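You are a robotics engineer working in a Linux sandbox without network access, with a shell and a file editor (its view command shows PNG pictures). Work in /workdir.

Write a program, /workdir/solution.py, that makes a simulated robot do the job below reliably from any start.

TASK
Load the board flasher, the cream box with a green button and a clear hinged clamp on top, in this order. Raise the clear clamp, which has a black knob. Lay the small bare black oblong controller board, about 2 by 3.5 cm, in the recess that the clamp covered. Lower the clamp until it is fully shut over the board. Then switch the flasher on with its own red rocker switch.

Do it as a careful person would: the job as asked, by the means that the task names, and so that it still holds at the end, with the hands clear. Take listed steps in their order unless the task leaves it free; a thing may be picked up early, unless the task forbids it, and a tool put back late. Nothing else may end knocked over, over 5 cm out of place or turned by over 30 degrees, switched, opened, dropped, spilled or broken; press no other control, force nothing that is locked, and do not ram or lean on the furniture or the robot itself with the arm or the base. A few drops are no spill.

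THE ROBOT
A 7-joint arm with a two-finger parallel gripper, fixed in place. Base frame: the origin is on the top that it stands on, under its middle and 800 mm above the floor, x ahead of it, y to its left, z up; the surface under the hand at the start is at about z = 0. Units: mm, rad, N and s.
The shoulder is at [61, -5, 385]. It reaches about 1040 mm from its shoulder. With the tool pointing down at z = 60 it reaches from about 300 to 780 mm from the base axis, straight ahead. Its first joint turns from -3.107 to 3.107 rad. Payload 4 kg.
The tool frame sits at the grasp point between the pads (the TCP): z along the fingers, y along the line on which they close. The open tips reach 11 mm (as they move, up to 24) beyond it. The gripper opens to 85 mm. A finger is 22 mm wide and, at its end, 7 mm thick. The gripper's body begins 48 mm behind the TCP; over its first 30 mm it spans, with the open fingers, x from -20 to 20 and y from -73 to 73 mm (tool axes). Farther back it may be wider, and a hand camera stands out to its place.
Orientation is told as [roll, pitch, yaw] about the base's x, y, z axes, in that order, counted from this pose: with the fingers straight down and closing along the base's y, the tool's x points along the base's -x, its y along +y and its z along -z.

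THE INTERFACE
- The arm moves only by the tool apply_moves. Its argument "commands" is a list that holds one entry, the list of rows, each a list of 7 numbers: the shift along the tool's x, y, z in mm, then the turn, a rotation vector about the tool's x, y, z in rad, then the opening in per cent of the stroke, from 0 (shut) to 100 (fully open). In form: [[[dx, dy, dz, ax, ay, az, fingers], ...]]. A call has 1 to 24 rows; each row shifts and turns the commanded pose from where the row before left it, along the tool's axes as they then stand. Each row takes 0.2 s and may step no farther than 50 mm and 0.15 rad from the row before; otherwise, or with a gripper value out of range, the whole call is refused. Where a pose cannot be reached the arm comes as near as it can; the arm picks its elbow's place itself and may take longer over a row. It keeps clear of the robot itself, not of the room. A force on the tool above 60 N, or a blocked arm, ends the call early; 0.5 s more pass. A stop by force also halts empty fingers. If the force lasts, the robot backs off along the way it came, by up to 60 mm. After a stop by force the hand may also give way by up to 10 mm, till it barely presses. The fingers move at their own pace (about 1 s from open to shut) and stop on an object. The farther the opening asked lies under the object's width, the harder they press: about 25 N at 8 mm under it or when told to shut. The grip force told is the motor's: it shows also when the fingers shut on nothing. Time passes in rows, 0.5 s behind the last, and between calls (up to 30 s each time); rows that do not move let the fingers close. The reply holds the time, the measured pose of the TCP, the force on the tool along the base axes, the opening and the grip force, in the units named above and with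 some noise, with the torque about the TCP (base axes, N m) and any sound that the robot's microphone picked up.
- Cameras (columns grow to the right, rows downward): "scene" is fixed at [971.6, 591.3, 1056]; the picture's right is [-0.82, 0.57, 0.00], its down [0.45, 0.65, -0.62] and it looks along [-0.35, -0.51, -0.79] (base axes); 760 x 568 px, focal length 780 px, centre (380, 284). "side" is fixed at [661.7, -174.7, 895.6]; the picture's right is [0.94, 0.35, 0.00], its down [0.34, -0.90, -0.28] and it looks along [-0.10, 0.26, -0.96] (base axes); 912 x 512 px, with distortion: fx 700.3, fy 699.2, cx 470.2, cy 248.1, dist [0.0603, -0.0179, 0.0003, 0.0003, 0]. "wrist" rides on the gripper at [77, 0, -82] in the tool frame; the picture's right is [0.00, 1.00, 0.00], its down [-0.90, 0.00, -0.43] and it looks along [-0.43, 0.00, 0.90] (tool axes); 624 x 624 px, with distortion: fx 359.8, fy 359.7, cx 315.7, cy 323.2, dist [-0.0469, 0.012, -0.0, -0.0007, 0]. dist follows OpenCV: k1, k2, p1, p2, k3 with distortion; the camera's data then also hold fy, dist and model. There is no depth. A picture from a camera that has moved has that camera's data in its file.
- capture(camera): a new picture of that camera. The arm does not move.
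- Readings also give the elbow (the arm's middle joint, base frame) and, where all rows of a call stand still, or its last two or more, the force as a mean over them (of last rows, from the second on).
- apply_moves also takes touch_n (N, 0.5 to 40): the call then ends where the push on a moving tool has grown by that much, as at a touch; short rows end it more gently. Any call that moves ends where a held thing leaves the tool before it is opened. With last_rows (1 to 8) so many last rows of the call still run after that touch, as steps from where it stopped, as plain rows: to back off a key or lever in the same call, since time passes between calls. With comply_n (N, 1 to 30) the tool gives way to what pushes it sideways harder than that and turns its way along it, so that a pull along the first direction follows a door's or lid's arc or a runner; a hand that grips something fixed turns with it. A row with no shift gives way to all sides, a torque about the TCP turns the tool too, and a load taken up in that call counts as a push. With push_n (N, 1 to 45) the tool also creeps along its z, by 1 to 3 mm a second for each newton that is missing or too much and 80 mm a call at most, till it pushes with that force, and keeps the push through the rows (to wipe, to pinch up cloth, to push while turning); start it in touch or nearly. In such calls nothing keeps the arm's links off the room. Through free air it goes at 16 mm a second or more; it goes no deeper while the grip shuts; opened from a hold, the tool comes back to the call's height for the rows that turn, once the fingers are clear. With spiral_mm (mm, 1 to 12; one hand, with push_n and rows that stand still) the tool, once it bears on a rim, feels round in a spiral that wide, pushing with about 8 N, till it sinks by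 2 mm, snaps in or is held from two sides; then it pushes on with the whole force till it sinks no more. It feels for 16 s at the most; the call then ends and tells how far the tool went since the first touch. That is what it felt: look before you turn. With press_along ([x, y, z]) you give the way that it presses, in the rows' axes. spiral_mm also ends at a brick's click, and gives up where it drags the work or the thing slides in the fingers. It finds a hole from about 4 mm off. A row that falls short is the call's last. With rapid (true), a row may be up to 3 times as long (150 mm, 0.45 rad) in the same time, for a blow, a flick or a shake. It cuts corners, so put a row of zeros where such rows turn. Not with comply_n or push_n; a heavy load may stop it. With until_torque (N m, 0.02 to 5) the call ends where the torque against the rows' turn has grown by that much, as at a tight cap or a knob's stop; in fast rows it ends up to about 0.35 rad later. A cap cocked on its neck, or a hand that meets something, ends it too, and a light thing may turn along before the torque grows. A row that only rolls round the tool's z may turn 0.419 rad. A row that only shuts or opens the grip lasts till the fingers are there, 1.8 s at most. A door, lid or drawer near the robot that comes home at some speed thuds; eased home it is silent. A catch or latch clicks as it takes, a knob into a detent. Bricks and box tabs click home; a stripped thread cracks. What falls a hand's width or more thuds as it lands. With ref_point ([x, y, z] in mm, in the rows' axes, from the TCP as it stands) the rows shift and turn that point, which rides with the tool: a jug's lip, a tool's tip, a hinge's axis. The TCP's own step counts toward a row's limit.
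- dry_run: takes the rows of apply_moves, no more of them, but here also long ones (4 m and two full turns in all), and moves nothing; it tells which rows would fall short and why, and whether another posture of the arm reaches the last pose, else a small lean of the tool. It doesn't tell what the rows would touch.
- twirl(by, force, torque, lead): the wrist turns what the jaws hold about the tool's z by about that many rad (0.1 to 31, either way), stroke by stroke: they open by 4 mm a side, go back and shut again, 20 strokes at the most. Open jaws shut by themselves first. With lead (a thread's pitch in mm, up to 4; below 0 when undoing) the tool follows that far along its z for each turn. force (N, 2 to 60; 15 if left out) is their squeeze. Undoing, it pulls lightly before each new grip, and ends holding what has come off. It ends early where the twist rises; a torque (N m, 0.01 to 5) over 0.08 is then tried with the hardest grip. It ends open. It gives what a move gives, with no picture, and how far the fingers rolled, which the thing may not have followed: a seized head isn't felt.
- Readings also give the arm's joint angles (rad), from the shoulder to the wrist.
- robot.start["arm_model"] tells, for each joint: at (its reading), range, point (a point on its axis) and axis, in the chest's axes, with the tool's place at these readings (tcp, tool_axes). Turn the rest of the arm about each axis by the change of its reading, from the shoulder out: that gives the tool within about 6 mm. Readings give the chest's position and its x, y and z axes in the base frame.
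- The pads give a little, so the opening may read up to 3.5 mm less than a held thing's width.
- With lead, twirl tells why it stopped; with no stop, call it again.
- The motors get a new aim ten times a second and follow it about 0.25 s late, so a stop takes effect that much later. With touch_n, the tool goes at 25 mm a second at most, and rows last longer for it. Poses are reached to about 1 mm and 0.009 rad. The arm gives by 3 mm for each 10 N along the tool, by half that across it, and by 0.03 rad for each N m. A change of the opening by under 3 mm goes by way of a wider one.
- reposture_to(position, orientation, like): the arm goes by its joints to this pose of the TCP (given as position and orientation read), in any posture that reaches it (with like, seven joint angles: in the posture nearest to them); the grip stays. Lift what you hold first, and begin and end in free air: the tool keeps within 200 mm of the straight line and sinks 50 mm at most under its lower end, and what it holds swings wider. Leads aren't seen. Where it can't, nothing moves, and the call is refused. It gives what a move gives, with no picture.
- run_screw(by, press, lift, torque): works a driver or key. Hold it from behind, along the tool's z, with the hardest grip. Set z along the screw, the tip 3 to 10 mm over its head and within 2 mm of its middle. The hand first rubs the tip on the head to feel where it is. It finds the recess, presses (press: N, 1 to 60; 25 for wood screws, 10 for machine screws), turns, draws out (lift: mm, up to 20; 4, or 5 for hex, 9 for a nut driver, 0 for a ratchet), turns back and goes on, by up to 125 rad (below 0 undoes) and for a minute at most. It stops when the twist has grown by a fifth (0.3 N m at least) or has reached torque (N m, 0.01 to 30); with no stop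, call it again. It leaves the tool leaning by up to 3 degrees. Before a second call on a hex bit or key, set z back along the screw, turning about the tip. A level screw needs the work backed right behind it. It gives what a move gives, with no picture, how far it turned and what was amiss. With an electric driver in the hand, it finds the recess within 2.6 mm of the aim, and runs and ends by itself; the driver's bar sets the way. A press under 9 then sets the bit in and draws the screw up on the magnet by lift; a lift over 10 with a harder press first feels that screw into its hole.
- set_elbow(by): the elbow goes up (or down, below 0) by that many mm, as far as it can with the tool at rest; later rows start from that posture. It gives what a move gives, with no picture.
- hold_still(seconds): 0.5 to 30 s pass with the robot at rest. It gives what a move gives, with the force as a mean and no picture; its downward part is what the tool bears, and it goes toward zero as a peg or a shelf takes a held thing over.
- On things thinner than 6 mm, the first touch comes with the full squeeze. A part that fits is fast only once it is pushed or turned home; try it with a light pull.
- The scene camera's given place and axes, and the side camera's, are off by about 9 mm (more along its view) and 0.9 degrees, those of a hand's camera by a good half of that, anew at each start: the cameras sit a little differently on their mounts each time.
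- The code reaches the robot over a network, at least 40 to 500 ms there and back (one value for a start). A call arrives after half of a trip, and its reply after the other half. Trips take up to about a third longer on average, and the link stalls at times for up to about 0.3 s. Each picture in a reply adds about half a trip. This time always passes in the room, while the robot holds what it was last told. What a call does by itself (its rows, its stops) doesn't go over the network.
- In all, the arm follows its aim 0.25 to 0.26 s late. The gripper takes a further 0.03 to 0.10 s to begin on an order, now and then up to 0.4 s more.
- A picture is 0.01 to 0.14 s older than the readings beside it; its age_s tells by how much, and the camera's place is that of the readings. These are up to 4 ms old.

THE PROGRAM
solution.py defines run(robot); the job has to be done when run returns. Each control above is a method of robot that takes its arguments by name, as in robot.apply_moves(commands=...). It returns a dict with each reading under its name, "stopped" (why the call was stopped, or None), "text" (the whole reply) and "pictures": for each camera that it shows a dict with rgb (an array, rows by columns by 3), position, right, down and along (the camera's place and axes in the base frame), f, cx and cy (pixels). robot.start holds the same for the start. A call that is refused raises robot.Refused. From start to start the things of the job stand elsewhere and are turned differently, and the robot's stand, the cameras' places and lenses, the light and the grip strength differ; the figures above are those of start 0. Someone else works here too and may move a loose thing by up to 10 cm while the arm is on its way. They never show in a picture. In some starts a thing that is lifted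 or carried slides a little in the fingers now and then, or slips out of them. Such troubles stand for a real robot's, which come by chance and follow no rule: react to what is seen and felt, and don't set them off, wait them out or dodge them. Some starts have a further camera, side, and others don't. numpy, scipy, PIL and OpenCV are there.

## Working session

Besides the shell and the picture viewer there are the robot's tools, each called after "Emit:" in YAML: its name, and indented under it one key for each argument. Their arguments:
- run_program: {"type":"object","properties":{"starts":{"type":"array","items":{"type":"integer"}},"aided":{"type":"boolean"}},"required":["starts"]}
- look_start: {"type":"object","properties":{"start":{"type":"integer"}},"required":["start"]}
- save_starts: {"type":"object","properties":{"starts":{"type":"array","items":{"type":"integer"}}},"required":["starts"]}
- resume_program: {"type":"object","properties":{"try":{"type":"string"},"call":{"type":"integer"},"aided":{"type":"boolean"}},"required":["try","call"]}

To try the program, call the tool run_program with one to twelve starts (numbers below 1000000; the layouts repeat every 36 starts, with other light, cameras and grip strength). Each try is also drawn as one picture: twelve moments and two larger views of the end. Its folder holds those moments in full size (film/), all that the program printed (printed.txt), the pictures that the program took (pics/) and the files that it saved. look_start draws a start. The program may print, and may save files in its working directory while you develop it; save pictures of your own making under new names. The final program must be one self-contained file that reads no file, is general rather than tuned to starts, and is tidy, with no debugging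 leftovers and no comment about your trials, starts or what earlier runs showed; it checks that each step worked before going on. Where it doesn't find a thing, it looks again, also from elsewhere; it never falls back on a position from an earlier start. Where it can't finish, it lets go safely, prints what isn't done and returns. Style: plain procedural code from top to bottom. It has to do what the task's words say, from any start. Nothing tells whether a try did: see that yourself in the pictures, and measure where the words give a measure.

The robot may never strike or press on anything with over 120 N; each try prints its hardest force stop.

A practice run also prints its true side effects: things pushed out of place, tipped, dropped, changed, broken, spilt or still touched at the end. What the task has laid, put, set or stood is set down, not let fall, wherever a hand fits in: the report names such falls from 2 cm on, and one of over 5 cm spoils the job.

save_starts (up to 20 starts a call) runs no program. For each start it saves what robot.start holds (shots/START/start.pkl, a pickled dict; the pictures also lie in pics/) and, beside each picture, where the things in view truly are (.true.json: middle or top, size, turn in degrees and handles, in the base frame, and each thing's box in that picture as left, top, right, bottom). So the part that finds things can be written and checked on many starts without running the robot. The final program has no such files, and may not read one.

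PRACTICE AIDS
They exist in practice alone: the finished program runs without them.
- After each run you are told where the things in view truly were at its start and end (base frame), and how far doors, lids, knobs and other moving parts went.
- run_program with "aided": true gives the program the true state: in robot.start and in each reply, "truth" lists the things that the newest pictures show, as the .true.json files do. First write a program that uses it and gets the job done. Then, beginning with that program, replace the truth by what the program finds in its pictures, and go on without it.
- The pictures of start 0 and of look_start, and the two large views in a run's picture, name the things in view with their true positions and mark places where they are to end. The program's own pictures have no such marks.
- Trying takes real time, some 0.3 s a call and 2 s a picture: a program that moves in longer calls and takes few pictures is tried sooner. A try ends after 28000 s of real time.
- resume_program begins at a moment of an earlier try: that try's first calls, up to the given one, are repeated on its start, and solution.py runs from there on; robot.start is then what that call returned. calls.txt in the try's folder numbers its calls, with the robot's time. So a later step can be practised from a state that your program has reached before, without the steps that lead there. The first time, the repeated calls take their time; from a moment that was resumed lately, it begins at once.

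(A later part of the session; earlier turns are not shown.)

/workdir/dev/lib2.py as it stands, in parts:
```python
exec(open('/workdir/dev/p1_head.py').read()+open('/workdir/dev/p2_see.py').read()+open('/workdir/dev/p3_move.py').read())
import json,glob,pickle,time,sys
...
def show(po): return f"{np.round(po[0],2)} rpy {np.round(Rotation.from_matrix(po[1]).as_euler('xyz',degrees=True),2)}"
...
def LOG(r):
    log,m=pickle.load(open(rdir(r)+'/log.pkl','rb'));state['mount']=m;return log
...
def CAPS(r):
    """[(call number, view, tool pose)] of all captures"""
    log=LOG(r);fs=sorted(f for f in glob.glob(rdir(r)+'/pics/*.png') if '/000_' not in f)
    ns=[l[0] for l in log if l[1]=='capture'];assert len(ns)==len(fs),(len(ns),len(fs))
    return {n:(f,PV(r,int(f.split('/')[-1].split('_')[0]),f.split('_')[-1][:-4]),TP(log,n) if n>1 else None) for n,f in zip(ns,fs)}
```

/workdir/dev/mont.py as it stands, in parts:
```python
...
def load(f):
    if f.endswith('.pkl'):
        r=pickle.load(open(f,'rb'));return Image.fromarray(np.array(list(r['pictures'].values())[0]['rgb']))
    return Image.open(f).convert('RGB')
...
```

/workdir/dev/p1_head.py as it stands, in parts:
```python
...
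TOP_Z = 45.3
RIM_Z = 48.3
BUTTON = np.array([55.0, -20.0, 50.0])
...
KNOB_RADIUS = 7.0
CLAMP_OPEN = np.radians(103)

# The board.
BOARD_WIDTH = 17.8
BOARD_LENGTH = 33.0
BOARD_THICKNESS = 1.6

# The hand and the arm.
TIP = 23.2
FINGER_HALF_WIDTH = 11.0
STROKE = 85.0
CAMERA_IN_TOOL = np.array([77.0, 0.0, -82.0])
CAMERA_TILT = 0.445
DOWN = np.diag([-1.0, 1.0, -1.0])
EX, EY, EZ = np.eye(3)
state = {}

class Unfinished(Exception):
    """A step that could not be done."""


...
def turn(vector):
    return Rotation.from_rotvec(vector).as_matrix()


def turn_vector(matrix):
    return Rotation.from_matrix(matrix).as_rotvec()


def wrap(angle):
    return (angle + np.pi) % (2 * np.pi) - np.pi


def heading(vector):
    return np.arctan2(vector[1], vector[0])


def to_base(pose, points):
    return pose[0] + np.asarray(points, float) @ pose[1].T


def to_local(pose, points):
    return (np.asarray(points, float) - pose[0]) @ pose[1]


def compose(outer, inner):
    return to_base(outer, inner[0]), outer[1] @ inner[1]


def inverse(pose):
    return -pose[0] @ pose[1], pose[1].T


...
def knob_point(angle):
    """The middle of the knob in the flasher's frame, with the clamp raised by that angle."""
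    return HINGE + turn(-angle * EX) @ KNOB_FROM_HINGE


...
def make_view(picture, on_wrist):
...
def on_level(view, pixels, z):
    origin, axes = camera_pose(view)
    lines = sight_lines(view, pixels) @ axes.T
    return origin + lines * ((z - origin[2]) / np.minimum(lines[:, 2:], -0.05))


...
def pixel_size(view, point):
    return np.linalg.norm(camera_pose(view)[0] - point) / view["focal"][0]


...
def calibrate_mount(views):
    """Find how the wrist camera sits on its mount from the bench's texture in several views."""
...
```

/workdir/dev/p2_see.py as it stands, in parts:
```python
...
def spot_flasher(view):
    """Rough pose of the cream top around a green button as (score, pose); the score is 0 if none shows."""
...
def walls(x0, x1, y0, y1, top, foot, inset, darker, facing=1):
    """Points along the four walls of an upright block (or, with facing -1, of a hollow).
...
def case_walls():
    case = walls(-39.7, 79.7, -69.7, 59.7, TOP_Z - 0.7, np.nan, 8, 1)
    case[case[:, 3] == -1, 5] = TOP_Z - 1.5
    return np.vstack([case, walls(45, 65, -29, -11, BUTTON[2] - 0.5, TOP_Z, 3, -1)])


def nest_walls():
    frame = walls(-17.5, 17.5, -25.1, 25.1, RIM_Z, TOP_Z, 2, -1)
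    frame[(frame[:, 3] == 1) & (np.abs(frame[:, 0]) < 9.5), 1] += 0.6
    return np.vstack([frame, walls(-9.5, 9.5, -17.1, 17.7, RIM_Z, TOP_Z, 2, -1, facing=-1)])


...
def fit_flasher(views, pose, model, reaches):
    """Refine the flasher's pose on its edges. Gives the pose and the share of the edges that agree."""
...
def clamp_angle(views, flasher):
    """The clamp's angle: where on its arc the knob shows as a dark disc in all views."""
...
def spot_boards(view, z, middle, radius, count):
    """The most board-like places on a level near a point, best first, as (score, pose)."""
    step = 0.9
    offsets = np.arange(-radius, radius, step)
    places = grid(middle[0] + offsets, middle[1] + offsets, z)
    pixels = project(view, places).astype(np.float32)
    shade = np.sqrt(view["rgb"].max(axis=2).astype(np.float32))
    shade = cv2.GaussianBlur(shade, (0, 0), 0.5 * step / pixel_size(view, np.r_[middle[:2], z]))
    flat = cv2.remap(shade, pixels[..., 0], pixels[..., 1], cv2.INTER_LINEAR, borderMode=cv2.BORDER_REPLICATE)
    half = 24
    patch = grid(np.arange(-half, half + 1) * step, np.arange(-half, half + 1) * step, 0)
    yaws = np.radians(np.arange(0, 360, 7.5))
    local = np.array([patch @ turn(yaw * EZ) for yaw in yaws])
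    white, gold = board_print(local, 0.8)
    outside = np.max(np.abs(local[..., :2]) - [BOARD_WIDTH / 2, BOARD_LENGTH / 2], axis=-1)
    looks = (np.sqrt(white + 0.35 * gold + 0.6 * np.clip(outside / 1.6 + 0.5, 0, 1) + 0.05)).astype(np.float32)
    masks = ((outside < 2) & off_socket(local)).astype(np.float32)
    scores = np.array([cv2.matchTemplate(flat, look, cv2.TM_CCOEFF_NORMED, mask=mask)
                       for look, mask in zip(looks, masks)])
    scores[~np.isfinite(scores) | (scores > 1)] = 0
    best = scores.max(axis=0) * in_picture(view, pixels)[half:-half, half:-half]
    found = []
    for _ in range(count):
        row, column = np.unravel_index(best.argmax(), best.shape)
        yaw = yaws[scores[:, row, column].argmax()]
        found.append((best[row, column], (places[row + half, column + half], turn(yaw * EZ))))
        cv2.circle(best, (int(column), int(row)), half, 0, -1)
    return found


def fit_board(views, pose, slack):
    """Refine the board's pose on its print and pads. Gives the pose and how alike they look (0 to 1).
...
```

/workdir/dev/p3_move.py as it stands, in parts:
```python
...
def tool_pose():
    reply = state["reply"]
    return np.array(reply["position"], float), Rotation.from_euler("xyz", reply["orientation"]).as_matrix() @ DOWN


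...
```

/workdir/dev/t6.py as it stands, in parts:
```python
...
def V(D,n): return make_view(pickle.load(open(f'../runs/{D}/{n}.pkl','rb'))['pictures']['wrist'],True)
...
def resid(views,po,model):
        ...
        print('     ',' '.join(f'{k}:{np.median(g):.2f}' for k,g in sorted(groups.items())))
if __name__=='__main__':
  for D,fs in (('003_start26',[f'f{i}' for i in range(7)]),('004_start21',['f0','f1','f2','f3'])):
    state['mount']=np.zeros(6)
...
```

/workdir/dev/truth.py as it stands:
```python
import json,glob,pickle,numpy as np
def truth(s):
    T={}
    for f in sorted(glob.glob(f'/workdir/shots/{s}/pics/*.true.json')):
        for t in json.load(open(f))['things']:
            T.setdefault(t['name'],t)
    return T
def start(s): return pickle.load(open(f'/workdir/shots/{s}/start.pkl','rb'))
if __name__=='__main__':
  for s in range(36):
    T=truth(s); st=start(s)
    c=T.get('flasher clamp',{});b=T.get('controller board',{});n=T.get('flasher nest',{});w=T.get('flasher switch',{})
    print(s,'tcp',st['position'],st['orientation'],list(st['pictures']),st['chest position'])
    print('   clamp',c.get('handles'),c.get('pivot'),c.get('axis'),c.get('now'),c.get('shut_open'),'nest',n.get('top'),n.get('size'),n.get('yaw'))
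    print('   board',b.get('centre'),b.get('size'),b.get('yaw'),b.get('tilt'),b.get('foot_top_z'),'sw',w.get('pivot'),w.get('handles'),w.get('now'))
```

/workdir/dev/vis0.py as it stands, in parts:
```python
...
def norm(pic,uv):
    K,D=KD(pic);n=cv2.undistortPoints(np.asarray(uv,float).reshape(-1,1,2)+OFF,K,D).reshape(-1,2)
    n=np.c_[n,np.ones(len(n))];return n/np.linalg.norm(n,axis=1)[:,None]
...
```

```bash
cd /workdir/dev; cat > t8.py <<'E'
exec(open('lib2.py').read())
for r in ('005','006'):
    log=LOG(r);st=pickle.load(open('/workdir/shots/24/start.pkl','rb'));state['reply']=st;p,R=tool_pose();prev=tool_pose()
    for n,k,a,rep in log:
        if k!='apply_moves':continue
        p0=p.copy()
        for row in a['commands'][0]:
            p=p+R@row[:3];R=R@turn(row[3:6])
        state['reply']=rep;m=tool_pose()
        if rep['stopped']: p,R=m
        print(n,len(a['commands'][0]),'dcmd',p-p0,'moved',m[0]-prev[0],'err',m[0]-p,np.degrees(turn_vector(m[1]@R.T)),rep['joint angles'] if np.linalg.norm(p-p0)<5 else '')
        prev=m
E
python3 t8.py | cut -c1-190 | sed -n 8,75p
```

```text
13 2 dcmd [ 0.16  0.38 -1.05] moved [-0.1  0.6 -1.4] err [-0.41 -0.15  0.69] [-0.27 -0.11 -0.  ] [0.014, 1.213, 0.339, 0.77, -0.34, 1.204, -0.73]
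14 2 dcmd [ 0.26 -0.22  0.35] moved [ 0.7 -0.8 -0.1] err [ 0.03 -0.73  0.24] [ 0.03 -0.05 -0.12] [0.009, 1.213, 0.337, 0.768, -0.344, 1.203, -0.73]
15 2 dcmd [-0.44  0.58  0.45] moved [-0.5  0.8  0.8] err [-0.03 -0.5   0.58] [ 0.33  0.02 -0.23] [0.01, 1.21, 0.337, 0.771, -0.344, 1.203, -0.731]
16 2 dcmd [ 0.06 -0.22 -0.35] moved [ 0.  -0.6 -0.7] err [-0.09 -0.88  0.23] [-0.06 -0.11 -0.35] [0.019, 1.206, 0.342, 0.787, -0.339, 1.185, -0.733]
17 3 dcmd [ -0.03  -0.5  -14.42] moved [  0.4  -0.3 -14.7] err [ 0.34 -0.68 -0.05] [-0.4  -0.13 -0.12] 
18 3 dcmd [0. 0. 0.] moved [ 0.9 -0.2  0.8] err [ 1.24 -0.88  0.75] [ 0.13 -0.4  -0.  ] [0.01, 1.227, 0.333, 0.785, -0.346, 1.166, -0.726]
19 22 dcmd [-57.38  83.83  50.81] moved [-56.7  82.6  51. ] err [ 1.92 -2.11  0.94] [-0.44 -0.58 -0.23] 
20 3 dcmd [0. 0. 0.] moved [-1.8  1.9 -1.2] err [ 0.12 -0.21 -0.26] [-0.25 -0.03 -0.17] [0.201, 1.012, 0.372, 1.129, -0.356, 1.059, -0.791]
21 1 dcmd [ 0.  0. 40.] moved [ 0.7  0.2 39.8] err [ 0.82 -0.01 -0.46] [-0.25 -0.03 -0.17] 
22 9 dcmd [ 27.71 -91.09   6.96] moved [ 28.3 -91.5   7.6] err [ 1.41 -0.42  0.18] [ 0.07  0.23 -0.2 ] 
24 14 dcmd [-18.46  30.57  -0.25] moved [-19.4  31.3  -0.4] err [0.47 0.32 0.04] [ 0.1  -0.12 -0.08] 
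26 8 dcmd [-168.2    18.41   -4.59] moved [-169.6   19.7   -3.9] err [-0.94  1.61  0.72] [ 0.11 -0.06  0.02] 
28 24 dcmd [-22.34 -14.19 -75.98] moved [-21.  -18.3 -76.6] err [ 0.4 -2.5  0.1] [-0.2   0.04 -0.19] 
30 2 dcmd [  0.    0.  -65.4] moved [ -0.1   0.5 -65.2] err [ 0.3 -2.   0.3] [-0.28  0.12 -0.19] 
31 2 dcmd [-0.3  2.  -0.3] moved [-0.3  2.5 -0.7] err [ 0.3 -1.5 -0.1] [ 0.    0.   -0.39] [0.262, 0.963, 0.522, 1.892, -0.92, 0.546, -1.463]
32 2 dcmd [ 0.  -0.5  0.4] moved [0.1 0.  0. ] err [ 0.4 -1.  -0.5] [ 0.28 -0.12 -0.07] [0.26, 0.962, 0.518, 1.892, -0.916, 0.545, -1.456]
33 2 dcmd [-0.1 -0.5  0.4] moved [-0.8  0.   0.5] err [-0.3 -0.5 -0.4] [ 0.04 -0.04 -0.26] [0.272, 0.963, 0.529, 1.892, -0.913, 0.546, -1.473]
34 2 dcmd [ 0.7 -0.5 -0.1] moved [ 1.1 -0.5  0.2] err [ 0.1 -0.5 -0.1] [-0.12 -0.04  0.06] [0.271, 0.965, 0.529, 1.888, -0.909, 0.548, -1.468]
36 1 dcmd [-0.3 -0.5 -9.4] moved [-0.9 -0.1 -9.3] err [-0.5 -0.1 -0. ] [-0.24  0.08 -0.08] 
37 2 dcmd [0.5 0.1 0. ] moved [1.5 0.2 0.1] err [ 0.5 -0.   0.1] [ 0.   -0.08 -0.27] [0.25, 0.981, 0.504, 1.887, -0.934, 0.529, -1.45]
38 2 dcmd [-1.  -0.1 -0.1] moved [-1.3 -0.2 -0.1] err [ 0.2 -0.1  0.1] [-0.16 -0.08  0.16] [0.258, 0.981, 0.51, 1.888, -0.927, 0.527, -1.452]
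39 2 dcmd [0.3 0.1 0. ] moved [-0.1 -0.2  0. ] err [-0.2 -0.4  0.1] [ 0.08 -0.24 -0.03] [0.248, 0.979, 0.501, 1.892, -0.935, 0.525, -1.445]
40 2 dcmd [0.4 0.3 0. ] moved [0.5 0.9 0.1] err [-0.1  0.2  0.2] [-0.08 -0.24 -0.17] [0.262, 0.983, 0.511, 1.887, -0.929, 0.529, -1.463]
41 6 dcmd [ 0.6 -1.1 -3.8] moved [ 0.7 -1.3 -4. ] err [0. 0. 0.] [0. 0. 0.] [0.255, 0.991, 0.506, 1.881, -0.934, 0.524, -1.456]
42 4 dcmd [0. 0. 0.] moved [0.1 0.1 0.1] err [0.1 0.1 0.1] [0. 0. 0.] [0.255, 0.991, 0.506, 1.881, -0.934, 0.524, -1.456]
44 5 dcmd [0.  0.  0.3] moved [0. 0. 0.] err [ 0.1  0.1 -0.2] [0. 0. 0.] [0.255, 0.991, 0.506, 1.881, -0.934, 0.524, -1.456]
45 5 dcmd [0.  0.  0.3] moved [0. 0. 0.] err [ 0.1  0.1 -0.5] [0. 0. 0.] [0.255, 0.991, 0.506, 1.881, -0.934, 0.524, -1.456]
46 5 dcmd [0.  0.  0.3] moved [-0.9  0.4  0.7] err [-0.8  0.5 -0.1] [0. 0. 0.] [0.257, 0.988, 0.506, 1.885, -0.934, 0.524, -1.456]
47 3 dcmd [0. 0. 0.] moved [0.2 0.1 0.5] err [-0.6  0.6  0.4] [-0.    0.    0.11] [0.257, 0.988, 0.508, 1.885, -0.932, 0.525, -1.457]
49 4 dcmd [0.3 0.  7.5] moved [ 0.9 -0.6  7.1] err [0. 0. 0.] [0. 0. 0.] 
51 17 dcmd [220.69  -5.28 116.53] moved [219.6  -5.3 116.4] err [-1.09 -0.02 -0.13] [-0.09  0.07  0.23] 
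53 3 dcmd [  2.48  -4.34 -35.37] moved [  2.5  -5.1 -36.2] err [-1.07 -0.78 -0.97] [0.08 0.02 0.18] 
55 3 dcmd [  0.   0. -41.] moved [ -0.4   1.2 -40.4] err [-1.47  0.42 -0.37] [0.13 0.05 0.06] 
56 2 dcmd [ 1.47 -0.42  0.37] moved [ 2.  -0.9  0.3] err [-0.94 -0.06 -0.44] [0.25 0.1  0.12] [-0.054, 1.26, 0.3, 0.761, -0.478, 1.243, -0.681]
57 2 dcmd [-0.53  0.48  0.07] moved [0.  0.2 0. ] err [-0.41 -0.35 -0.5 ] [0.33 0.12 0.24] [-0.052, 1.26, 0.3, 0.763, -0.478, 1.243, -0.681]
58 2 dcmd [-0.53  0.28  0.07] moved [-1.   1.2  0.5] err [-0.88  0.57 -0.07] [0.41 0.14 0.36] [-0.051, 1.257, 0.3, 0.771, -0.478, 1.237, -0.681]
59 2 dcmd [ 0.47 -0.92 -0.43] moved [ 0.5 -1.5 -1.2] err [-0.85 -0.01 -0.84] [ 0.04  0.35 -0.03] [-0.049, 1.26, 0.305, 0.763, -0.476, 1.241, -0.693]
60 2 dcmd [-0.03  0.58  0.77] moved [0.5 1.  1.2] err [-0.32  0.41 -0.41] [-0.18 -0.14  0.1 ] [-0.049, 1.251, 0.3, 0.784, -0.478, 1.223, -0.677]
61 2 dcmd [-0.53 -0.42 -0.43] moved [-0.7 -0.9 -0.5] err [-0.49 -0.07 -0.47] [-0.1  -0.12  0.16] [-0.054, 1.258, 0.298, 0.766, -0.478, 1.241, -0.681]
62 2 dcmd [ 0.  0. -4.] moved [-0.1 -0.1 -4.2] err [-0.59 -0.17 -0.67] [-0.1  -0.12  0.16] [-0.054, 1.265, 0.298, 0.764, -0.478, 1.234, -0.679]
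63 2 dcmd [0.27 0.58 0.27] moved [0.  0.  0.1] err [-0.87 -0.76 -0.84] [-0.02 -0.1   0.28] [-0.054, 1.265, 0.298, 0.766, -0.478, 1.234, -0.679]
64 2 dcmd [0.27 0.58 0.17] moved [ 0.3  0.9 -0.2] err [-0.84 -0.44 -1.21] [ 0.08  0.   -0.16] [-0.052, 1.265, 0.298, 0.766, -0.48, 1.232, -0.688]
65 2 dcmd [-0.03 -0.32  0.37] moved [-0.5 -0.8  0.9] err [-1.31 -0.92 -0.68] [ 0.16  0.02 -0.1 ] [-0.054, 1.264, 0.298, 0.766, -0.478, 1.236, -0.679]
66 2 dcmd [ 0.47  0.48 -0.53] moved [ 0.6  1.3 -1.1] err [-1.18 -0.1  -1.25] [0.2  0.09 0.03] [-0.052, 1.265, 0.298, 0.764, -0.478, 1.234, -0.681]
67 2 dcmd [-0.13 -0.82  0.57] moved [-0.6 -1.   0.9] err [-1.65 -0.28 -0.91] [0.3  0.19 0.1 ] [-0.054, 1.264, 0.298, 0.766, -0.478, 1.234, -0.679]
68 2 dcmd [ 0.47  0.18 -0.33] moved [ 1.  -0.6  0.2] err [-1.12 -1.07 -0.38] [0.38 0.21 0.28] [-0.054, 1.267, 0.298, 0.759, -0.478, 1.239, -0.681]
69 8 dcmd [0. 0. 0.] moved [-0.1  0.1  0. ] err [-1.22 -0.97 -0.38] [0.38 0.21 0.28] [-0.054, 1.267, 0.298, 0.759, -0.478, 1.239, -0.681]
71 3 dcmd [0. 0. 0.] moved [0.1 0.4 0.5] err [-1.12 -0.57  0.12] [0.17 0.01 0.15] [-0.052, 1.26, 0.298, 0.771, -0.478, 1.229, -0.679]
73 2 dcmd [ 0. -0. 40.] moved [ 0.2  0.7 40. ] err [-0.92  0.13  0.12] [ 0.23 -0.08  0.13] 
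1 12 dcmd [ -67.4   12.2 -200. ] moved [ -66.9   11.4 -200.2] err [ 0.5 -0.8 -0.2] [0.16 0.   0.09] 
3 1 dcmd [ -0.1   -0.01 -17.43] moved [ -0.3   0.8 -17.8] err [ 0.3   0.01 -0.57] [ 0.16  0.   -0.09] 
4 2 dcmd [  0.   0. -17.] moved [  0.    0.5 -17.9] err [ 0.3   0.51 -1.47] [ 0.16  0.   -0.09] 
5 8 dcmd [ 0.5   0.31 -4.07] moved [ 0.2 -0.2 -2.6] err [0. 0. 0.] [0. 0. 0.] [0.161, 0.96, 0.361, 1.88, -0.75, 0.442, -1.6]
6 4 dcmd [0. 0. 0.] moved [0. 0. 0.] err [0. 0. 0.] [0.08 0.08 0.  ] [0.159, 0.96, 0.361, 1.88, -0.75, 0.442, -1.6]
7 5 dcmd [ 0.   0.  -0.5] moved [ 0.  -0.1  0. ] err [ 0.  -0.1  0.5] [ 0.08 -0.08  0.11] [0.157, 0.96, 0.358, 1.881, -0.752, 0.438, -1.597]
8 5 dcmd [ 0.   0.  -0.5] moved [ 0.  -0.1  0. ] err [ 0.  -0.2  1. ] [ 0.08 -0.08  0.11] [0.157, 0.96, 0.358, 1.881, -0.752, 0.438, -1.597]
9 5 dcmd [ 0.   0.  -0.5] moved [ 0.  -0.2 -0.1] err [ 0.  -0.4  1.4] [0.16 0.   0.11] [0.157, 0.96, 0.358, 1.88, -0.75, 0.44, -1.597]
10 5 dcmd [ 0.   0.  -0.5] moved [0. 0. 0.] err [ 0.  -0.4  1.9] [ 0.08 -0.08  0.11] [0.157, 0.96, 0.36, 1.88, -0.75, 0.44, -1.597]
11 5 dcmd [0. 0. 1.] moved [ 0.  -0.1  0. ] err [ 0.  -0.5  0.9] [ 0.04 -0.04 -0.  ] [0.157, 0.96, 0.36, 1.88, -0.75, 0.44, -1.597]
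12 3 dcmd [0. 0. 0.] moved [-0.5 -0.9  1.6] err [-0.5 -1.4  2.5] [-0.04 -0.12 -0.  ] [0.155, 0.955, 0.36, 1.885, -0.75, 0.436, -1.595]
14 3 dcmd [-0.8 -1.7 10.4] moved [-0.3 -0.3  7.9] err [0. 0. 0.] [0. 0. 0.] 
16 3 dcmd [ 0.8  1.7 -8.9] moved [ 0.6  1.2 -7.6] err [-0.2 -0.5  1.3] [ 0.08 -0.08 -0.  ] 
17 3 dcmd [0. 0. 0.] moved [-0.1  0.7 -1.1] err [-0.3  0.2  0.2] [ 0.2  -0.04  0.11] [0.157, 0.958, 0.358, 1.883, -0.754, 0.438, -1.593]
18 2 dcmd [ 0.   0.  28.5] moved [ 0.  -0.6 26.7] err [-0.3 -0.4 -1.6] [ 0.   -0.16  0.11] 
20 2 dcmd [ 2.05  2.6  -6.17] moved [ 1.2  3.4 -4.8] err [-1.15  0.4  -0.23] [-0.    0.08  0.05] 
21 2 dcmd [  0.   0. -17.] moved [  0.    0.4 -17.7] err [-1.15  0.8  -0.93] [0.16 0.08 0.07] 
22 8 dcmd [-0.35 -0.5  -3.73] moved [ 0.8 -1.3 -2.8] err [0. 0. 0.] [0. 0. 0.] [-0.199, 0.922, -0.007, 1.988, -0.93, 0.202, -1.244]
23 4 dcmd [0. 0. 0.] moved [-1.   0.6  0. ] err [-1.   0.6  0. ] [0. 0. 0.] [-0.201, 0.92, -0.01, 1.991, -0.932, 0.199, -1.243]
```

```bash
cd /workdir/dev; cat > t9.py <<'E'
exec(open('lib2.py').read())
src=open('t6.py').read();exec(src[src.index('def V('):src.index("if __name__")])
C=CAPS('005');v5=[C[n][1] for n in sorted(C)[:5]]
for name,vs in (('3',[V('003_start26',f'f{i}') for i in range(7)]),('4',[V('004_start21',f'f{i}') for i in range(4)]),('5',v5)):
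    state['mount']=np.zeros(6);calibrate_mount(vs)
    sc,po=max((spot_flasher(v) for v in vs),key=lambda x:x[0])
    po,q=fit_flasher(vs,po,case_walls(),(6,3,1.5));print(name,'case',show(po),q)
    p2,q=fit_flasher(vs,(po[0]*[1,1,0],po[1]),nest_walls(),(1.5,1));print('nest',show(p2),q)
    resid(vs,p2,case_walls());print();resid(vs,p2,nest_walls())
E
python3 t9.py
```

```text
3 case [802.72  -4.2   -1.35] rpy [  0.     0.   -90.04] 0.9150943396226415
nest [802.52  -4.12   0.14] rpy [  0.     0.   -90.11] 0.6294642857142857
      x-40:-0.32 x45b:-0.25 x65:-0.17 x80:-0.76 y-11b:-0.03 y-29:-0.32 y-70:-1.13 y60:-0.32
      x-40:-0.43 x45b:-0.43 x65:-0.28 x80:-0.82 y-11b:-0.04 y-29:-0.36 y-70:-1.14 y60:-0.48
      x-40:-0.96 x45:-0.58 x65b:0.08 y-11:0.08 y-29b:-0.36 y-70:-0.90 y60:-0.58
      x-40:-0.47 x45b:-0.25 x65:-0.30 x80:-0.79 y-11:-0.14 y-29b:-0.58 y-70b:-0.47 y60:-0.68
      x-40:-0.98 x45:-0.39 x65b:-0.17 y-11:0.05 y-29b:-0.24 y-70:-0.73 y60:-0.54
      x-40:-0.21 x45b:-0.03 x65:-0.32 x80:-0.84 y-11b:-0.10 y-29:-0.25 y-70:-1.06 y60:-0.10
      x45b:-0.85 x65:0.19 x80:-0.71 y-11:-0.08 y-29b:-0.11 y-70:-0.85 y60:-0.57

      x-10b:0.05 x-18:-0.03 x18:-0.03 y-25:-0.10 y25:0.12 y26:0.09
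      x-10b:-0.09 x-18:0.01 x10b:0.26 x18:0.01 y-25:-0.14 y18b:0.26 y25:-0.06 y26:-0.11
      x-10b:0.02 x-18:-0.31 x10:-0.31 x18b:-0.03 y-17:0.13 y-25b:-0.14 y18b:-0.03 y25:-0.09 y26:-0.09
      x-10b:-0.11 x-18:0.08 x10:0.13 x18b:1.33 y-17:0.02 y-25b:-0.14 y18b:-0.06 y25:-0.17 y26:-0.25
      x-10b:0.05 x-18:-0.24 x10:-0.24 x18b:-0.06 y-17:0.20 y-25b:-0.13 y18b:-0.02 y25:-0.10 y26:-0.21
      x-10b:-0.06 x-18:0.12 x18:-0.21 y-25:-0.03 y18b:0.34 y25:-0.14 y26:-0.43
      x-10:0.14 x-18b:-0.52 x10b:-0.46 x18:0.08 y-17:1.18 y-25b:-0.74 y18b:-0.05 y25:0.00 y26:-0.14
4 case [719.     6.13  -1.11] rpy [0.  0.  1.4] 0.8611111111111112
nest [718.59   6.02   0.18] rpy [0.   0.   1.32] 0.7369791666666666
      x-40:-0.67 x45b:-0.36 x65:-0.06 x80:-0.51 y-11b:0.17 y-29:-0.29 y-70:-0.89 y60:-0.44
      x-40:-0.35 x45b:-0.49 x65:-0.16 x80:-0.77 y-11b:-0.55 y-29:-0.04 y-70:-0.86
      x45b:-0.68 x65:0.00 x80:-0.74 y-11b:-0.09 y-29:-0.29 y-70:-0.85 y60:-0.47
      x-40:-0.83 x45b:-0.50 x65:-0.11 x80:-0.66 y-11:0.06 y-29b:-0.83 y-70b:-0.50 y60:-0.66

      x-10b:0.09 x-18:-0.06 x10b:0.06 x18:0.02 y-17b:0.32 y-25:-0.21 y18b:0.09 y25:0.09 y26:-0.02
      x-10:-0.02 x-18b:0.68 x10b:0.01 x18:-0.16 y-17b:-0.10 y-25:-0.21 y18:0.07 y25b:-0.21 y26b:-0.38
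      x-10:-0.09 x-18b:-0.26 x10b:-0.29 x18:-0.03 y-17b:0.15 y-25:-0.26 y18b:0.15 y25:0.03 y26:-0.21
      x-10b:0.15 x-18:0.03 x10b:0.06 x18:0.01 y-17:1.46 y-25b:-0.33 y18b:-0.05 y25:-0.11 y26:-0.25
5 case [724.58 -41.47  -1.45] rpy [ 0.    0.   34.39] 0.8603603603603603
nest [724.29 -41.65  -0.2 ] rpy [ 0.    0.   34.39] 0.30416666666666664
      x-40:-0.80 x45:0.02 x65:-0.19 x80:-0.27 y-11b:-0.83 y-29:0.14 y-70:-0.68
      x-40:-0.77 x45b:-0.36 x65:0.21 x80:-0.36 y-11b:0.37 y-29:-0.36 y-70:-0.97 y60:-0.36
      x45b:-0.45 x65:-0.09 x80:-0.71 y-11b:-0.56 y-29:0.08 y-70:-0.59 y60:-0.86
      x-40:-0.74 x45b:-0.49 x65:-0.08 x80:-0.54 y-11b:-0.03 y-29:-0.19 y-70:-0.74 y60:-0.67
      x45b:-0.79 x65:0.11 x80:-0.55 y-11:-0.19 y-29b:-0.43 y-70b:-0.25 y60:-0.85

      x-18:0.08 x18b:0.02 y-25:-0.04 y25b:-0.16
      x18:0.45 y-25:0.70
      x-10:0.11 x-18b:0.52 x18:-0.15 y-17b:-0.03 y-25:-0.03 y18:0.46
      x18:0.17 y-25:0.90 y25:0.12
      x-18b:0.14 x10b:-0.13 x18:0.05 y-17:1.09 y-25b:1.60 y18b:-0.04 y25:-0.13 y26:-0.07
```

```bash
cd /workdir/dev; python3 - <<'E'
s=open('p2_see.py').read()
s=s.replace("walls(-39.7, 79.7, -69.7, 59.7,","walls(-39.1, 79.05, -68.85, 59.15,").replace("walls(45, 65, -29, -11, BUTTON","walls(45.4, 64.9, -28.7, -11.1, BUTTON")
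s=s.replace("frame = walls(-17.5, 17.5, -25.1, 25.1,","frame = walls(-17.45, 17.45, -24.95, 25.0,").replace("1] += 0.6","1] += 0.5")
s=s.replace('''    step = 0.9
    offsets''','''    size = pixel_size(view, np.r_[middle[:2], z])
    step = np.clip(size, 0.8, 1.2)
    offsets''').replace("0.5 * step / pixel_size(view, np.r_[middle[:2], z]))","0.5 * step / size)").replace("half = 24","half = int(21.6 / step)")
open('p2_see.py','w').write(s)
s=open('p1_head.py').read()
s=s.replace('''CLAMP_OPEN = np.radians(103)
''','''CLAMP_OPEN = np.radians(103)
ROCKER = np.array([-23.0, -72.0, 25.0])
''').replace('''BOARD_THICKNESS = 1.6
''','''BOARD_THICKNESS = 1.6
SEAT = np.array([0.0, 0.0, TOP_Z + BOARD_THICKNESS])
''').replace('''STROKE = 85.0
''','''FINGER_THICKNESS = 7.0
STROKE = 85.0
CLEAR_Z = 175.0
''').replace('''class Unfinished(Exception):
    """A step that could not be done."""''','''class Setback(Exception):
    """A step did not work out."""''')
open('p1_head.py','w').write(s)
E
cat > p3_move.py <<'E'

# ---------------------------------------------------------------- moving

def begin(robot):
    model = robot.start["arm_model"]
    joints = np.array(model["point"], float)
    state.update(robot=robot, reply=robot.start, mount=np.zeros(6), opening=STROKE,
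                 flasher=None, clamp=0.0, board=None, picked_at=None)
    state["command"] = tool_pose()
    state["shoulder"] = np.array(robot.start["chest position"]) + joints[1]
    state["wrist_to_tcp"] = np.linalg.norm(joints[5] - model["tcp"])
    state["span"] = np.linalg.norm(joints[3] - joints[1]) + np.linalg.norm(joints[5] - joints[3]) - 12


def tool_pose():
    reply = state["reply"]
    return np.array(reply["position"], float), Rotation.from_euler("xyz", reply["orientation"]).as_matrix() @ DOWN


def grip_width():
    return state["reply"]["grip_width"]


def shifted(pose, shift):
    return pose[0] + shift, pose[1]


def placed(point, axes, tool_point):
    """The tool pose with these axes that brings a point of the tool to the given one."""
    return point - axes @ tool_point, axes


def in_reach(pose):
    return np.linalg.norm(pose[0] - state["wrist_to_tcp"] * pose[1][:, 2] - state["shoulder"]) < state["span"]


def azimuth(point):
    return heading(point - state["shoulder"])


def move(poses, opening=None, step=40.0, rest=1, **options):
    """Go through these tool poses in straight lines. Gives why the move was stopped, or None."""
    if opening is not None:
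        state["opening"] = opening
    fingers = float(np.clip(100 * state["opening"] / STROKE, 0, 100))
    position, axes = state["command"]
    rows = []
    for goal, goal_axes in poses:
        spin = turn_vector(axes.T @ goal_axes)
        count = int(max(1, np.ceil(np.linalg.norm(goal - position) / step), np.ceil(np.linalg.norm(spin) / 0.13)))
        for _ in range(count):
            rows.append([*map(float, (goal - position) @ axes / count), *map(float, spin / count), fingers])
            axes = axes @ turn(spin / count)
        position = goal
    rows += [[0.0] * 6 + [fingers]] * rest
    for first in range(0, len(rows), 24):
        state["reply"] = state["robot"].apply_moves(commands=[rows[first:first + 24]], **options)
        if state["reply"]["stopped"]:
            state["command"] = tool_pose()
            return state["reply"]["stopped"]
    state["command"] = position, axes
    return None


def glide(poses, opening=None, step=40.0):
    """A move that is expected to meet nothing."""
    stopped = move(poses, opening, step)
    if stopped:
        raise Setback(stopped)


def feel(shift, newtons):
    """Creep along this shift until the tool is pushed back. Tells whether it was."""
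    return bool(move([shifted(state["command"], shift)], step=1.5, rest=0, touch_n=newtons))


def rise(height):
    glide([shifted(state["command"], height * EZ)], step=20.0)


def set_fingers(opening):
    move([], opening, rest=3)


def leaning(yaw, lean):
    """Tool axes for a yaw (0: camera towards -x) and a lean given as a level rotation vector."""
    return turn(lean) @ turn(yaw * EZ) @ DOWN


def yaw_and_lean(axes):
    pivot = np.cross(-EZ, axes[:, 2])
    lean = pivot * np.arcsin(np.linalg.norm(pivot)) / max(np.linalg.norm(pivot), 1e-9)
    return heading((turn(-lean) @ axes @ DOWN)[:, 0]), lean


def outward_lean(point, angle):
    return angle * turn(azimuth(point) * EZ) @ -EY


def hand_axes(frame, pitch, roll):
    """Tool axes that close along a frame's X with the camera on its -Y side; pitch leans the hand to +Y, roll to +X."""
    return frame @ turn(roll * EY) @ turn(-pitch * EX) @ leaning(np.pi / 2, np.zeros(3))


def choose_lean(point, tool_point, pitches, wanted, roll_weight=3.0, rolls=np.arange(-0.6, 0.61, 0.02)):
    """The (pitch, roll) nearest the wanted pitch with which the tool reaches a point of the flasher."""
    flasher = state["flasher"]
    for pitch, roll in sorted(itertools.product(pitches, rolls),
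                              key=lambda lean: np.hypot(lean[0] - wanted, roll_weight * lean[1])):
        if in_reach(placed(to_base(flasher, point), hand_axes(flasher[1], pitch, roll), tool_point)):
            return pitch, roll
    raise Setback("the flasher is out of reach")


def travel(goal, height, opening=None, via=()):
    """Rise to that height, cross to above the goal, turning the way the wrist allows, and go down to it."""
    start, start_axes = state["command"]
    (start_yaw, start_lean), (goal_yaw, goal_lean) = yaw_and_lean(start_axes), yaw_and_lean(goal[1])
    joints = state["reply"]["joint angles"]
    wound = joints[6] + joints[4] * np.cos(joints[5])
    start_twist = wound + wrap(start_yaw - np.pi - azimuth(start) - wound)
    goal_twist = wrap(goal_yaw - np.pi - azimuth(goal[0]))
    corners = np.array([[x, y, max(z, height)] for x, y, z in (start, *via, goal[0])])
    along = np.r_[0, np.cumsum(np.linalg.norm(np.diff(corners, axis=0), axis=1) + 1e-6)]
    count = int(max(1, np.ceil(abs(goal_twist - start_twist) / 0.115), np.ceil(along[-1] / 35)))
    poses = []
    for share in np.linspace(0, 1, count + 1):
        position = np.array([np.interp(share * along[-1], along, values) for values in corners.T])
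        yaw = np.pi + azimuth(position) + start_twist + share * (goal_twist - start_twist)
        lean = start_lean + share * (goal_lean - start_lean)
        for extra in np.arange(0, 0.6, 0.02):
            pose = position, leaning(yaw, lean + outward_lean(position, extra))
            if in_reach(pose):
                break
        poses.append(pose)
    glide(poses + [goal], opening)


def capture(camera="wrist"):
    return make_view(state["robot"].capture(camera=camera)["pictures"][camera], camera == "wrist")


def look_at(target, distance, twist=0.0, lean=CAMERA_TILT):
    """A wrist picture of the target. At twist 0 the camera rides on the side away from the robot."""
    sight = np.array([-np.sin(CAMERA_TILT), 0, np.cos(CAMERA_TILT)])
    for angle in np.arange(lean, 1.0, 0.02):
        axes = leaning(np.pi + azimuth(target) + twist, outward_lean(target, angle))
        pose = placed(target, axes, CAMERA_IN_TOOL + distance * sight)
        if in_reach(pose):
            break
    travel(pose, CLEAR_Z, None if state["picked_at"] else STROKE)
    return capture()

E
cat > p4_main.py <<'E'

# ---------------------------------------------------------------- finding things

def bench_views():
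    """Pictures of the bench, each with the place it is of: by the fixed cameras, then by the wrist's from all over."""
    cameras = [camera for camera in state["robot"].start["pictures"] if camera != "wrist"]
    views = [capture(camera) for camera in cameras]
    middle = on_level(views[0], views[0]["centre"], 0)[0] if state["flasher"] is None else state["flasher"][0]
    spots = [state["shoulder"] * [1, 1, 0] + reach * turn((azimuth(middle) + bearing) * EZ) @ EX
             for reach, bearing in ((480, 0), (480, 0.5), (720, 0.35), (720, 0), (720, -0.35), (480, -0.5))]
    for view in views:
        yield view, spots[0], 400
    for spot in spots:
        yield look_at(spot, 340, 0, 0.3), spot, 240


def locate_flasher(views, guess):
    """The flasher's exact pose in these wrist views, or None if they don't show it well."""
    for score, pose in itertools.chain([(1.0, guess)], map(spot_flasher, views)):
        if score > 0.4:
            pose, share = fit_flasher(views, (pose[0] * [1, 1, 0], pose[1]), case_walls(), (6, 3, 1.5))
            if share > 0.55:
                return fit_flasher(views, pose, np.vstack([case_walls(), nest_walls()]), (1.5, 1))[0]
    return None


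def inspect_flasher(guess, stances):
    """Look at the flasher from several sides and note its pose and the clamp's angle. Tells whether it was there."""
    views = [look_at(to_base(guess, [10, -5, TOP_Z]), *stance) for stance in stances]
    if not state["mount"].any() and not calibrate_mount(views):
        return False
    flasher = locate_flasher(views, guess)
    if flasher is not None:
        state["flasher"], state["clamp"] = flasher, clamp_angle(views, flasher)[0]
    return flasher is not None


def find_flasher():
    stances = [(270, 1.2, 0.15), (300, 0, 0.44), (270, -1.2, 0.15)]
    if state["flasher"] is not None and inspect_flasher(state["flasher"], stances):
        return
    if not state["mount"].any():
        stances = [(220, 1.3, 0.15), (300, 0, 0.44), (220, 0, 0.75), (190, 0, 0.44), (220, -1.3, 0.15)]
    for view, _, _ in bench_views():
        score, guess = spot_flasher(view)
        if score > 0.4 and inspect_flasher(guess, stances):
            return
    raise Setback("the flasher was not found")


def approach(plan, height, opening=None, via=()):
    """Go to the planned pose by the flasher, until a picture from there shows that the flasher is where it was."""
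    for _ in range(4):
        believed = state["flasher"]
        travel(plan(), height, opening, via)
        view = capture()
        seen = locate_flasher([view], believed)
        if seen is None:
            find_flasher()
        else:
            state["flasher"] = seen
            if np.linalg.norm(seen[0] - believed[0]) < 6 and np.linalg.norm(turn_vector(seen[1].T @ believed[1])) < 0.1:
                return view
        height, via = CLEAR_Z, ()
    raise Setback("the flasher could not be made out from near")


def board_near(view, point, radius):
    """The board's pose if this wrist view shows it near the point, else None."""
    for z in (point[2], 7.0, SEAT[2], 25.0):
        score, pose = spot_boards(view, z, point, radius, 1)[0]
        if score > 0.6:
            pose, likeness = fit_board([view], pose, (4, 0.2))
            if likeness > 0.7:
                return pose
    return None


def find_board():
    """The board's pose as the wrist camera sees it; it is looked for where it last was, then all over the bench."""
    def places():
        if state["board"] is not None:
            yield state["board"]
        for view, spot, radius in bench_views():
            yield from (pose[0] for score, pose in spot_boards(view, 7.0, spot, radius, 3) if score > 0.66)

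    for place in places():
        board = board_near(look_at(place, 290, 0, 0.2), place, 140)
        if board is not None:
            state["board"] = board[0]
            return board
    raise Setback("the board was not found")


# ---------------------------------------------------------------- the clamp

def knob_path(first, last):
    """Tool poses that carry the pinched knob from one angle of the clamp to another."""
    flasher = state["flasher"]
    pitches = np.arange(-0.7, 0.5, 0.02)
    angles = np.linspace(first, last, 2 + int(abs(last - first) / 0.085))
    roll = max((choose_lean(knob_point(angle), TIP * EZ, pitches, 0, 2.0)[1] for angle in (first, last)), key=abs)
    open_pitch = choose_lean(knob_point(max(first, last)), TIP * EZ, pitches, 0, rolls=[roll])[0]
    pinch = np.array([np.clip(2.5 - 10 * open_pitch, 2.5, 5.5), 0, TIP - 4.5])
    poses = []
    for angle in angles:
        pitch = choose_lean(knob_point(angle), pinch, np.arange(-0.7, 0.5, 0.005), 0, rolls=[roll])[0]
        if angle - pitch < 2.12 or not poses:
            poses.append(placed(to_base(flasher, knob_point(angle)), hand_axes(flasher[1], pitch, roll), pinch))
    return poses


def swing_clamp(angle):
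    """Pinch the knob, lead the clamp along its arc to that angle, let go and look at the result."""
    approach(lambda: shifted(knob_path(state["clamp"], angle)[0], 30 * EZ), CLEAR_Z, 30)
    path = knob_path(state["clamp"], angle)
    glide([shifted(path[0], 12 * EZ)])
    glide(path[:1], step=6.0)
    set_fingers(0)
    if abs(grip_width() - 2 * KNOB_RADIUS) < 3.5:
        move(path[1:])
    set_fingers(28)
    rise(35)
    find_flasher()


def raise_clamp():
    find_flasher()
    for _ in range(3):
        if state["clamp"] < np.radians(80):
            swing_clamp(CLAMP_OPEN)
    if state["clamp"] < np.radians(80):
        raise Setback("the clamp did not come up")


def lower_clamp():
    for _ in range(3):
        swing_clamp(np.radians(-1.0))
        if state["clamp"] < np.radians(1.2):
            return
    raise Setback("the clamp did not shut")


# ---------------------------------------------------------------- the board

def low_corner(pitch):
    """The middle of the fingertips' lowest edge, in the tool frame."""
    return np.array([-np.sign(pitch) * FINGER_HALF_WIDTH, 0, TIP])


def grip_spot(pitch):
    """Where along the board the fingertips' lowest edge grips it."""
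    return 7.0 if pitch > 0 else -3.0


def grip_pitch():
    """The thin board is gripped with the corners of leaning fingers, leaning as they will have to at the recess."""
    leans = []
    for pitches in (np.arange(-0.2, -0.6, -0.02), np.arange(0.2, 0.33, 0.02)):
        try:
            leans.append(choose_lean([0, grip_spot(pitches[0]), RIM_Z], low_corner(pitches[0]), pitches, -0.05))
        except Setback:
            pass
    if not leans:
        raise Setback("the recess is out of reach")
    return min(leans, key=lambda lean: np.hypot(lean[0] + 0.05, 3 * lean[1]))[0]


def board_in_hand(view, expected):
    """The held board's pose in the tool frame."""
    if abs(grip_width() - BOARD_WIDTH) > 2.5:
        raise Setback("the board is not in the fingers")
    board, likeness = fit_board([view], compose(tool_pose(), expected), (0.2, 0.1))
    if likeness < 0.5:
        raise Setback("the board sits askew in the fingers")
    return compose(inverse(tool_pose()), board)


def pick_board(attempt):
    """Take the board by its long edges and lift it. Gives its pose in the tool frame."""
    pitch = grip_pitch()
    spot = np.array([0, (grip_spot(pitch), -9.0, 11.0)[attempt % 3], -BOARD_THICKNESS])

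    def grasp():
        axes = hand_axes(turn(heading(board[1][:, 0]) * EZ), pitch, 0)
        return placed(to_base(board, spot), axes, low_corner(pitch))

    board = find_board()
    travel(shifted(grasp(), 35 * EZ), CLEAR_Z, 26)
    believed, board = board, board_near(capture(), board[0], 50)
    if board is None or np.linalg.norm(board[0] - believed[0]) > 12:
        raise Setback("the board is no longer where it was")
    glide([shifted(grasp(), 6 * EZ)], step=15.0)
    if not feel(-12 * EZ, 4):
        raise Setback("the fingers found nothing under the board")
    state["picked_at"] = tool_pose()
    set_fingers(0)
    lying = compose(inverse(tool_pose()), board)
    lowest = to_local(lying, low_corner(pitch))[2] + BOARD_THICKNESS
    expected = (lying[0] + lowest * lying[1][:, 2]) * [1, 0, 1], lying[1]
    rise(25)
    return board_in_hand(capture(), expected)


def release_pose(held, gap):
    """The tool pose that holds the board square over the recess, fingers and board that far above the rim."""
    flasher = state["flasher"]
    level_pitch = np.arctan2(held[1][0, 2], -held[1][2, 2])
    pitch, roll = choose_lean([0, 0, RIM_Z + 2], held[0], np.arange(-0.7, 0.33, 0.01), level_pitch)
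    axes = hand_axes(np.eye(3), pitch, roll)
    axes = turn((np.pi / 2 - heading(axes @ held[1][:, 1])) * EZ) @ axes
    signs = np.array(list(itertools.product((-1, 1), (-1, 1), (1,))))
    tips = signs * [FINGER_HALF_WIDTH, BOARD_WIDTH / 2 + FINGER_THICKNESS + 3, TIP]
    corners = to_base(held, signs * [BOARD_WIDTH / 2, BOARD_LENGTH / 2, -BOARD_THICKNESS])
    depth = -((np.vstack([tips, corners]) - held[0]) @ axes.T)[:, 2].min()
    return compose(flasher, placed(np.array([0, 0, RIM_Z + gap + depth]), axes, held[0]))


def line_up(held):
    """The arm settles a little off each aim, so aim anew until the measured pose has the board over the recess."""
    goal = release_pose(held, 1.0)
    glide([goal], step=8.0)
    for attempt in range(40):
        now = tool_pose()
        miss = to_base(goal, held[0]) - to_base(now, held[0])
        spin = turn_vector(goal[1] @ now[1].T)
        across, along, up = np.abs(miss @ state["flasher"][1])
        if max(across + abs(spin[2]) * BOARD_LENGTH / 2, 0.8 * along, 0.25 * up) < 0.2 + 0.008 * attempt:
            return
        position, axes = state["command"]
        glide([placed(position + axes @ held[0] + 0.6 * miss, turn(0.4 * spin) @ axes, held[0])])


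def board_on_flasher():
    """The board's pose in the flasher's frame from two views over the recess, or None if it isn't there."""
    position, axes = state["command"]
    sideways = state["flasher"][1][:, 0]
    views = [capture()]
    glide([(position + 60 * np.sign(sideways @ (state["shoulder"] - position)) * sideways, axes)])
    views.append(capture())
    glide([(position, axes)])
    state["flasher"] = fit_flasher(views, state["flasher"], nest_walls(), (1.5, 1))[0]
    board = board_near(views[0], to_base(state["flasher"], SEAT), 45)
    if board is None:
        return None
    board, likeness = fit_board(views, board, (4, 0.4))
    return compose(inverse(state["flasher"]), board) if likeness > 0.6 else None


def is_seated(board):
    tilt = np.linalg.norm(board[1][:2, 2])
    return np.linalg.norm(board[0][:2]) < 1.6 and board[0][2] < SEAT[2] + 0.9 and tilt < 0.06 and board[1][1, 1] > 0.99


def lay_board(attempt):
    held = pick_board(attempt)
    flasher = state["flasher"]
    side, behind, _ = to_local(flasher, tool_pose()[0])
    via = [to_base(flasher, [np.sign(side) * 110, -10, 0])] if behind > 0 else []
    state["board"] = None
    view = approach(lambda: release_pose(held, 35), 100.0, via=via)
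    state["flasher"] = fit_flasher([view], state["flasher"], nest_walls(), (1.5, 1))[0]
    held = board_in_hand(view, held)
    glide([release_pose(held, 6)], step=15.0)
    held = board_in_hand(capture(), held)
    line_up(held)
    set_fingers(25)
    state["picked_at"], state["board"] = None, to_base(state["flasher"], SEAT)
    rise(40)
    board = board_on_flasher()
    if board is None or not is_seated(board):
        raise Setback("the board is not seated")


# ---------------------------------------------------------------- the rocker

def switch_on():
    edge = np.array([-FINGER_HALF_WIDTH, 0, TIP])
    spot = ROCKER + [0, -11, 6]

    def ready():
        pitch, roll = choose_lean(spot, edge, np.arange(-0.6, 0.25, 0.02), -0.1, 1.0)
        return placed(to_base(state["flasher"], spot), hand_axes(state["flasher"][1], pitch, roll), edge)

    approach(lambda: shifted(ready(), 60 * EZ), CLEAR_Z, 0)
    glide([shifted(ready(), 12 * EZ)], step=20.0)
    glide([ready()], step=6.0)
    forward = state["flasher"][1][:, 1]
    feel(5 * forward, 8)
    for _ in range(5):
        feel(1.0 * forward, 8)
    glide([ready(), shifted(ready(), 60 * EZ)], step=20.0)
    set_fingers(60)
    capture()


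# ---------------------------------------------------------------- the job

def let_go():
    """Put down the board if it is held, open the fingers and lift the hand clear."""
    if state["picked_at"] and grip_width() > 5:
        travel(shifted(state["picked_at"], 8 * EZ), CLEAR_Z)
        feel(-12 * EZ, 4)
        state["board"] = to_base(tool_pose(), TIP * EZ)
    state["picked_at"] = None
    set_fingers(max(28, grip_width()))
    move([shifted(state["command"], max(0.0, CLEAR_Z - state["command"][0][2]) * EZ)], step=20.0)


def run(robot):
    begin(robot)
    try:
        raise_clamp()
        for attempt in range(3):
            try:
                lay_board(attempt)
                break
            except Setback as e:
                print(e)
                if 'seated' in str(e): break
                let_go()
        lower_clamp()
        switch_on()
        find_flasher()
    except Setback as setback:
        print("Not done:", setback)
    let_go()
E
cat > devwrap.py <<'E'


import pickle as _pk, time as _tm
np.set_printoptions(precision=2,suppress=True,linewidth=160)
def show(po): return 'None' if po is None else f"{np.round(po[0],2)} rpy {np.round(Rotation.from_matrix(po[1]).as_euler('xyz',degrees=True),1)}"
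_out=open('log.txt','w')
def _p(*a): print(*a,file=_out,flush=True)
class _Spy:
    def __init__(s,r): s.r=r;s.start=r.start;s.Refused=r.Refused;s.n=0;s.log=[]
    def __getattr__(s,k):
        def f(**a):
            r=getattr(s.r,k)(**a);s.n+=1
            s.log.append((s.n,k,a,{x:y for x,y in r.items() if x!='pictures'}))
            if 'position' in r:
                extra=[l for l in r['text'].split('\n') if l.split(':')[0] not in ('t','position','orientation','contact_force','grip_width','gripper_force','joint angles','elbow','chest position','chest axes','ft_torque','mean force','mean torque',"joints allow a turn about the tool's z of") and l!=r['stopped']]
                _p(f"   #{s.n} t{r['t']} {r['position']} {r['orientation']} F{r.get('mean force',r['contact_force'])} w{r['grip_width']} q{np.round(r['joint angles'],2)}",r['stopped'] or '',*extra)
            elif 'truth' in r:
                _p(f'   #{s.n} {k}',*[(t['name'].split()[-1],*[t[x] for x in ('now','top','yaw','tilt') if x in t],*([t['centre'],t['foot_top_z']] if t['name']=='controller board' else [])) for t in r['truth'] if t['name'] in('flasher clamp','controller board','flasher switch','flasher nest')])
            else: _p(f'   #{s.n} {k}',r['text'][:300].replace('\n',' | '))
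            return r
        return f
def _fmt(x):
    if isinstance(x,tuple) and len(x)==2 and getattr(x[1],'shape',0)==(3,3): return show(x)
    if isinstance(x,(tuple,list)): return '('+' '.join(map(_fmt,x))+')'
    if isinstance(x,(float,np.floating)): return f'{x:.3f}'
    return str(x)
def _wrap(name,enter=False):
    f=globals().get(name)
    if f is None: return
    def g(*a,**k):
        if enter: _p('>>',name)
        try: r=f(*a,**k)
        except Setback as e:
            _p('!!',name,e);raise
        if not enter: _p(' =',name,_fmt(r))
        if name=='line_up': _p(' = lined up',show(compose(inverse(state['flasher']),compose(tool_pose(),a[0]))))
        return r
    globals()[name]=g
for _n in 'spot_flasher fit_flasher clamp_angle spot_boards fit_board calibrate_mount grip_pitch board_in_hand board_on_flasher is_seated line_up rocker_state rocker_is_on'.split(): _wrap(_n)
for _n in 'find_flasher find_board swing_clamp pick_board lay_board switch_on let_go raise_clamp lower_clamp ease_in press_rocker'.split(): _wrap(_n,True)
_run=run
def run(robot):
    spy=_Spy(robot)
    try:_run(spy)
    finally:
        _p('mount',state.get('mount'),'cpu',_tm.process_time());_pk.dump((spy.log,state.get('mount')),open('log.pkl','wb'))
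E
cat > mk.sh <<'E'
#!/bin/bash
cd /workdir/dev; cat p1_head.py p2_see.py p3_move.py ${MAIN:-p4_main.py} > ../solution.py; [ "$1" = clean ] || cat devwrap.py >> ../solution.py; python3 -m py_compile ../solution.py && rm -rf ../__pycache__
E
cat > pr.sh <<'E'
#!/bin/bash
sed -e 's/ q\[[^]]*\]//' -e 's/; the commanded pose.*//' /workdir/runs/$1*/log.txt | cut -c1-${2:-200}
E
chmod +x mk.sh; ./mk.sh
```

```text
(no output)
```

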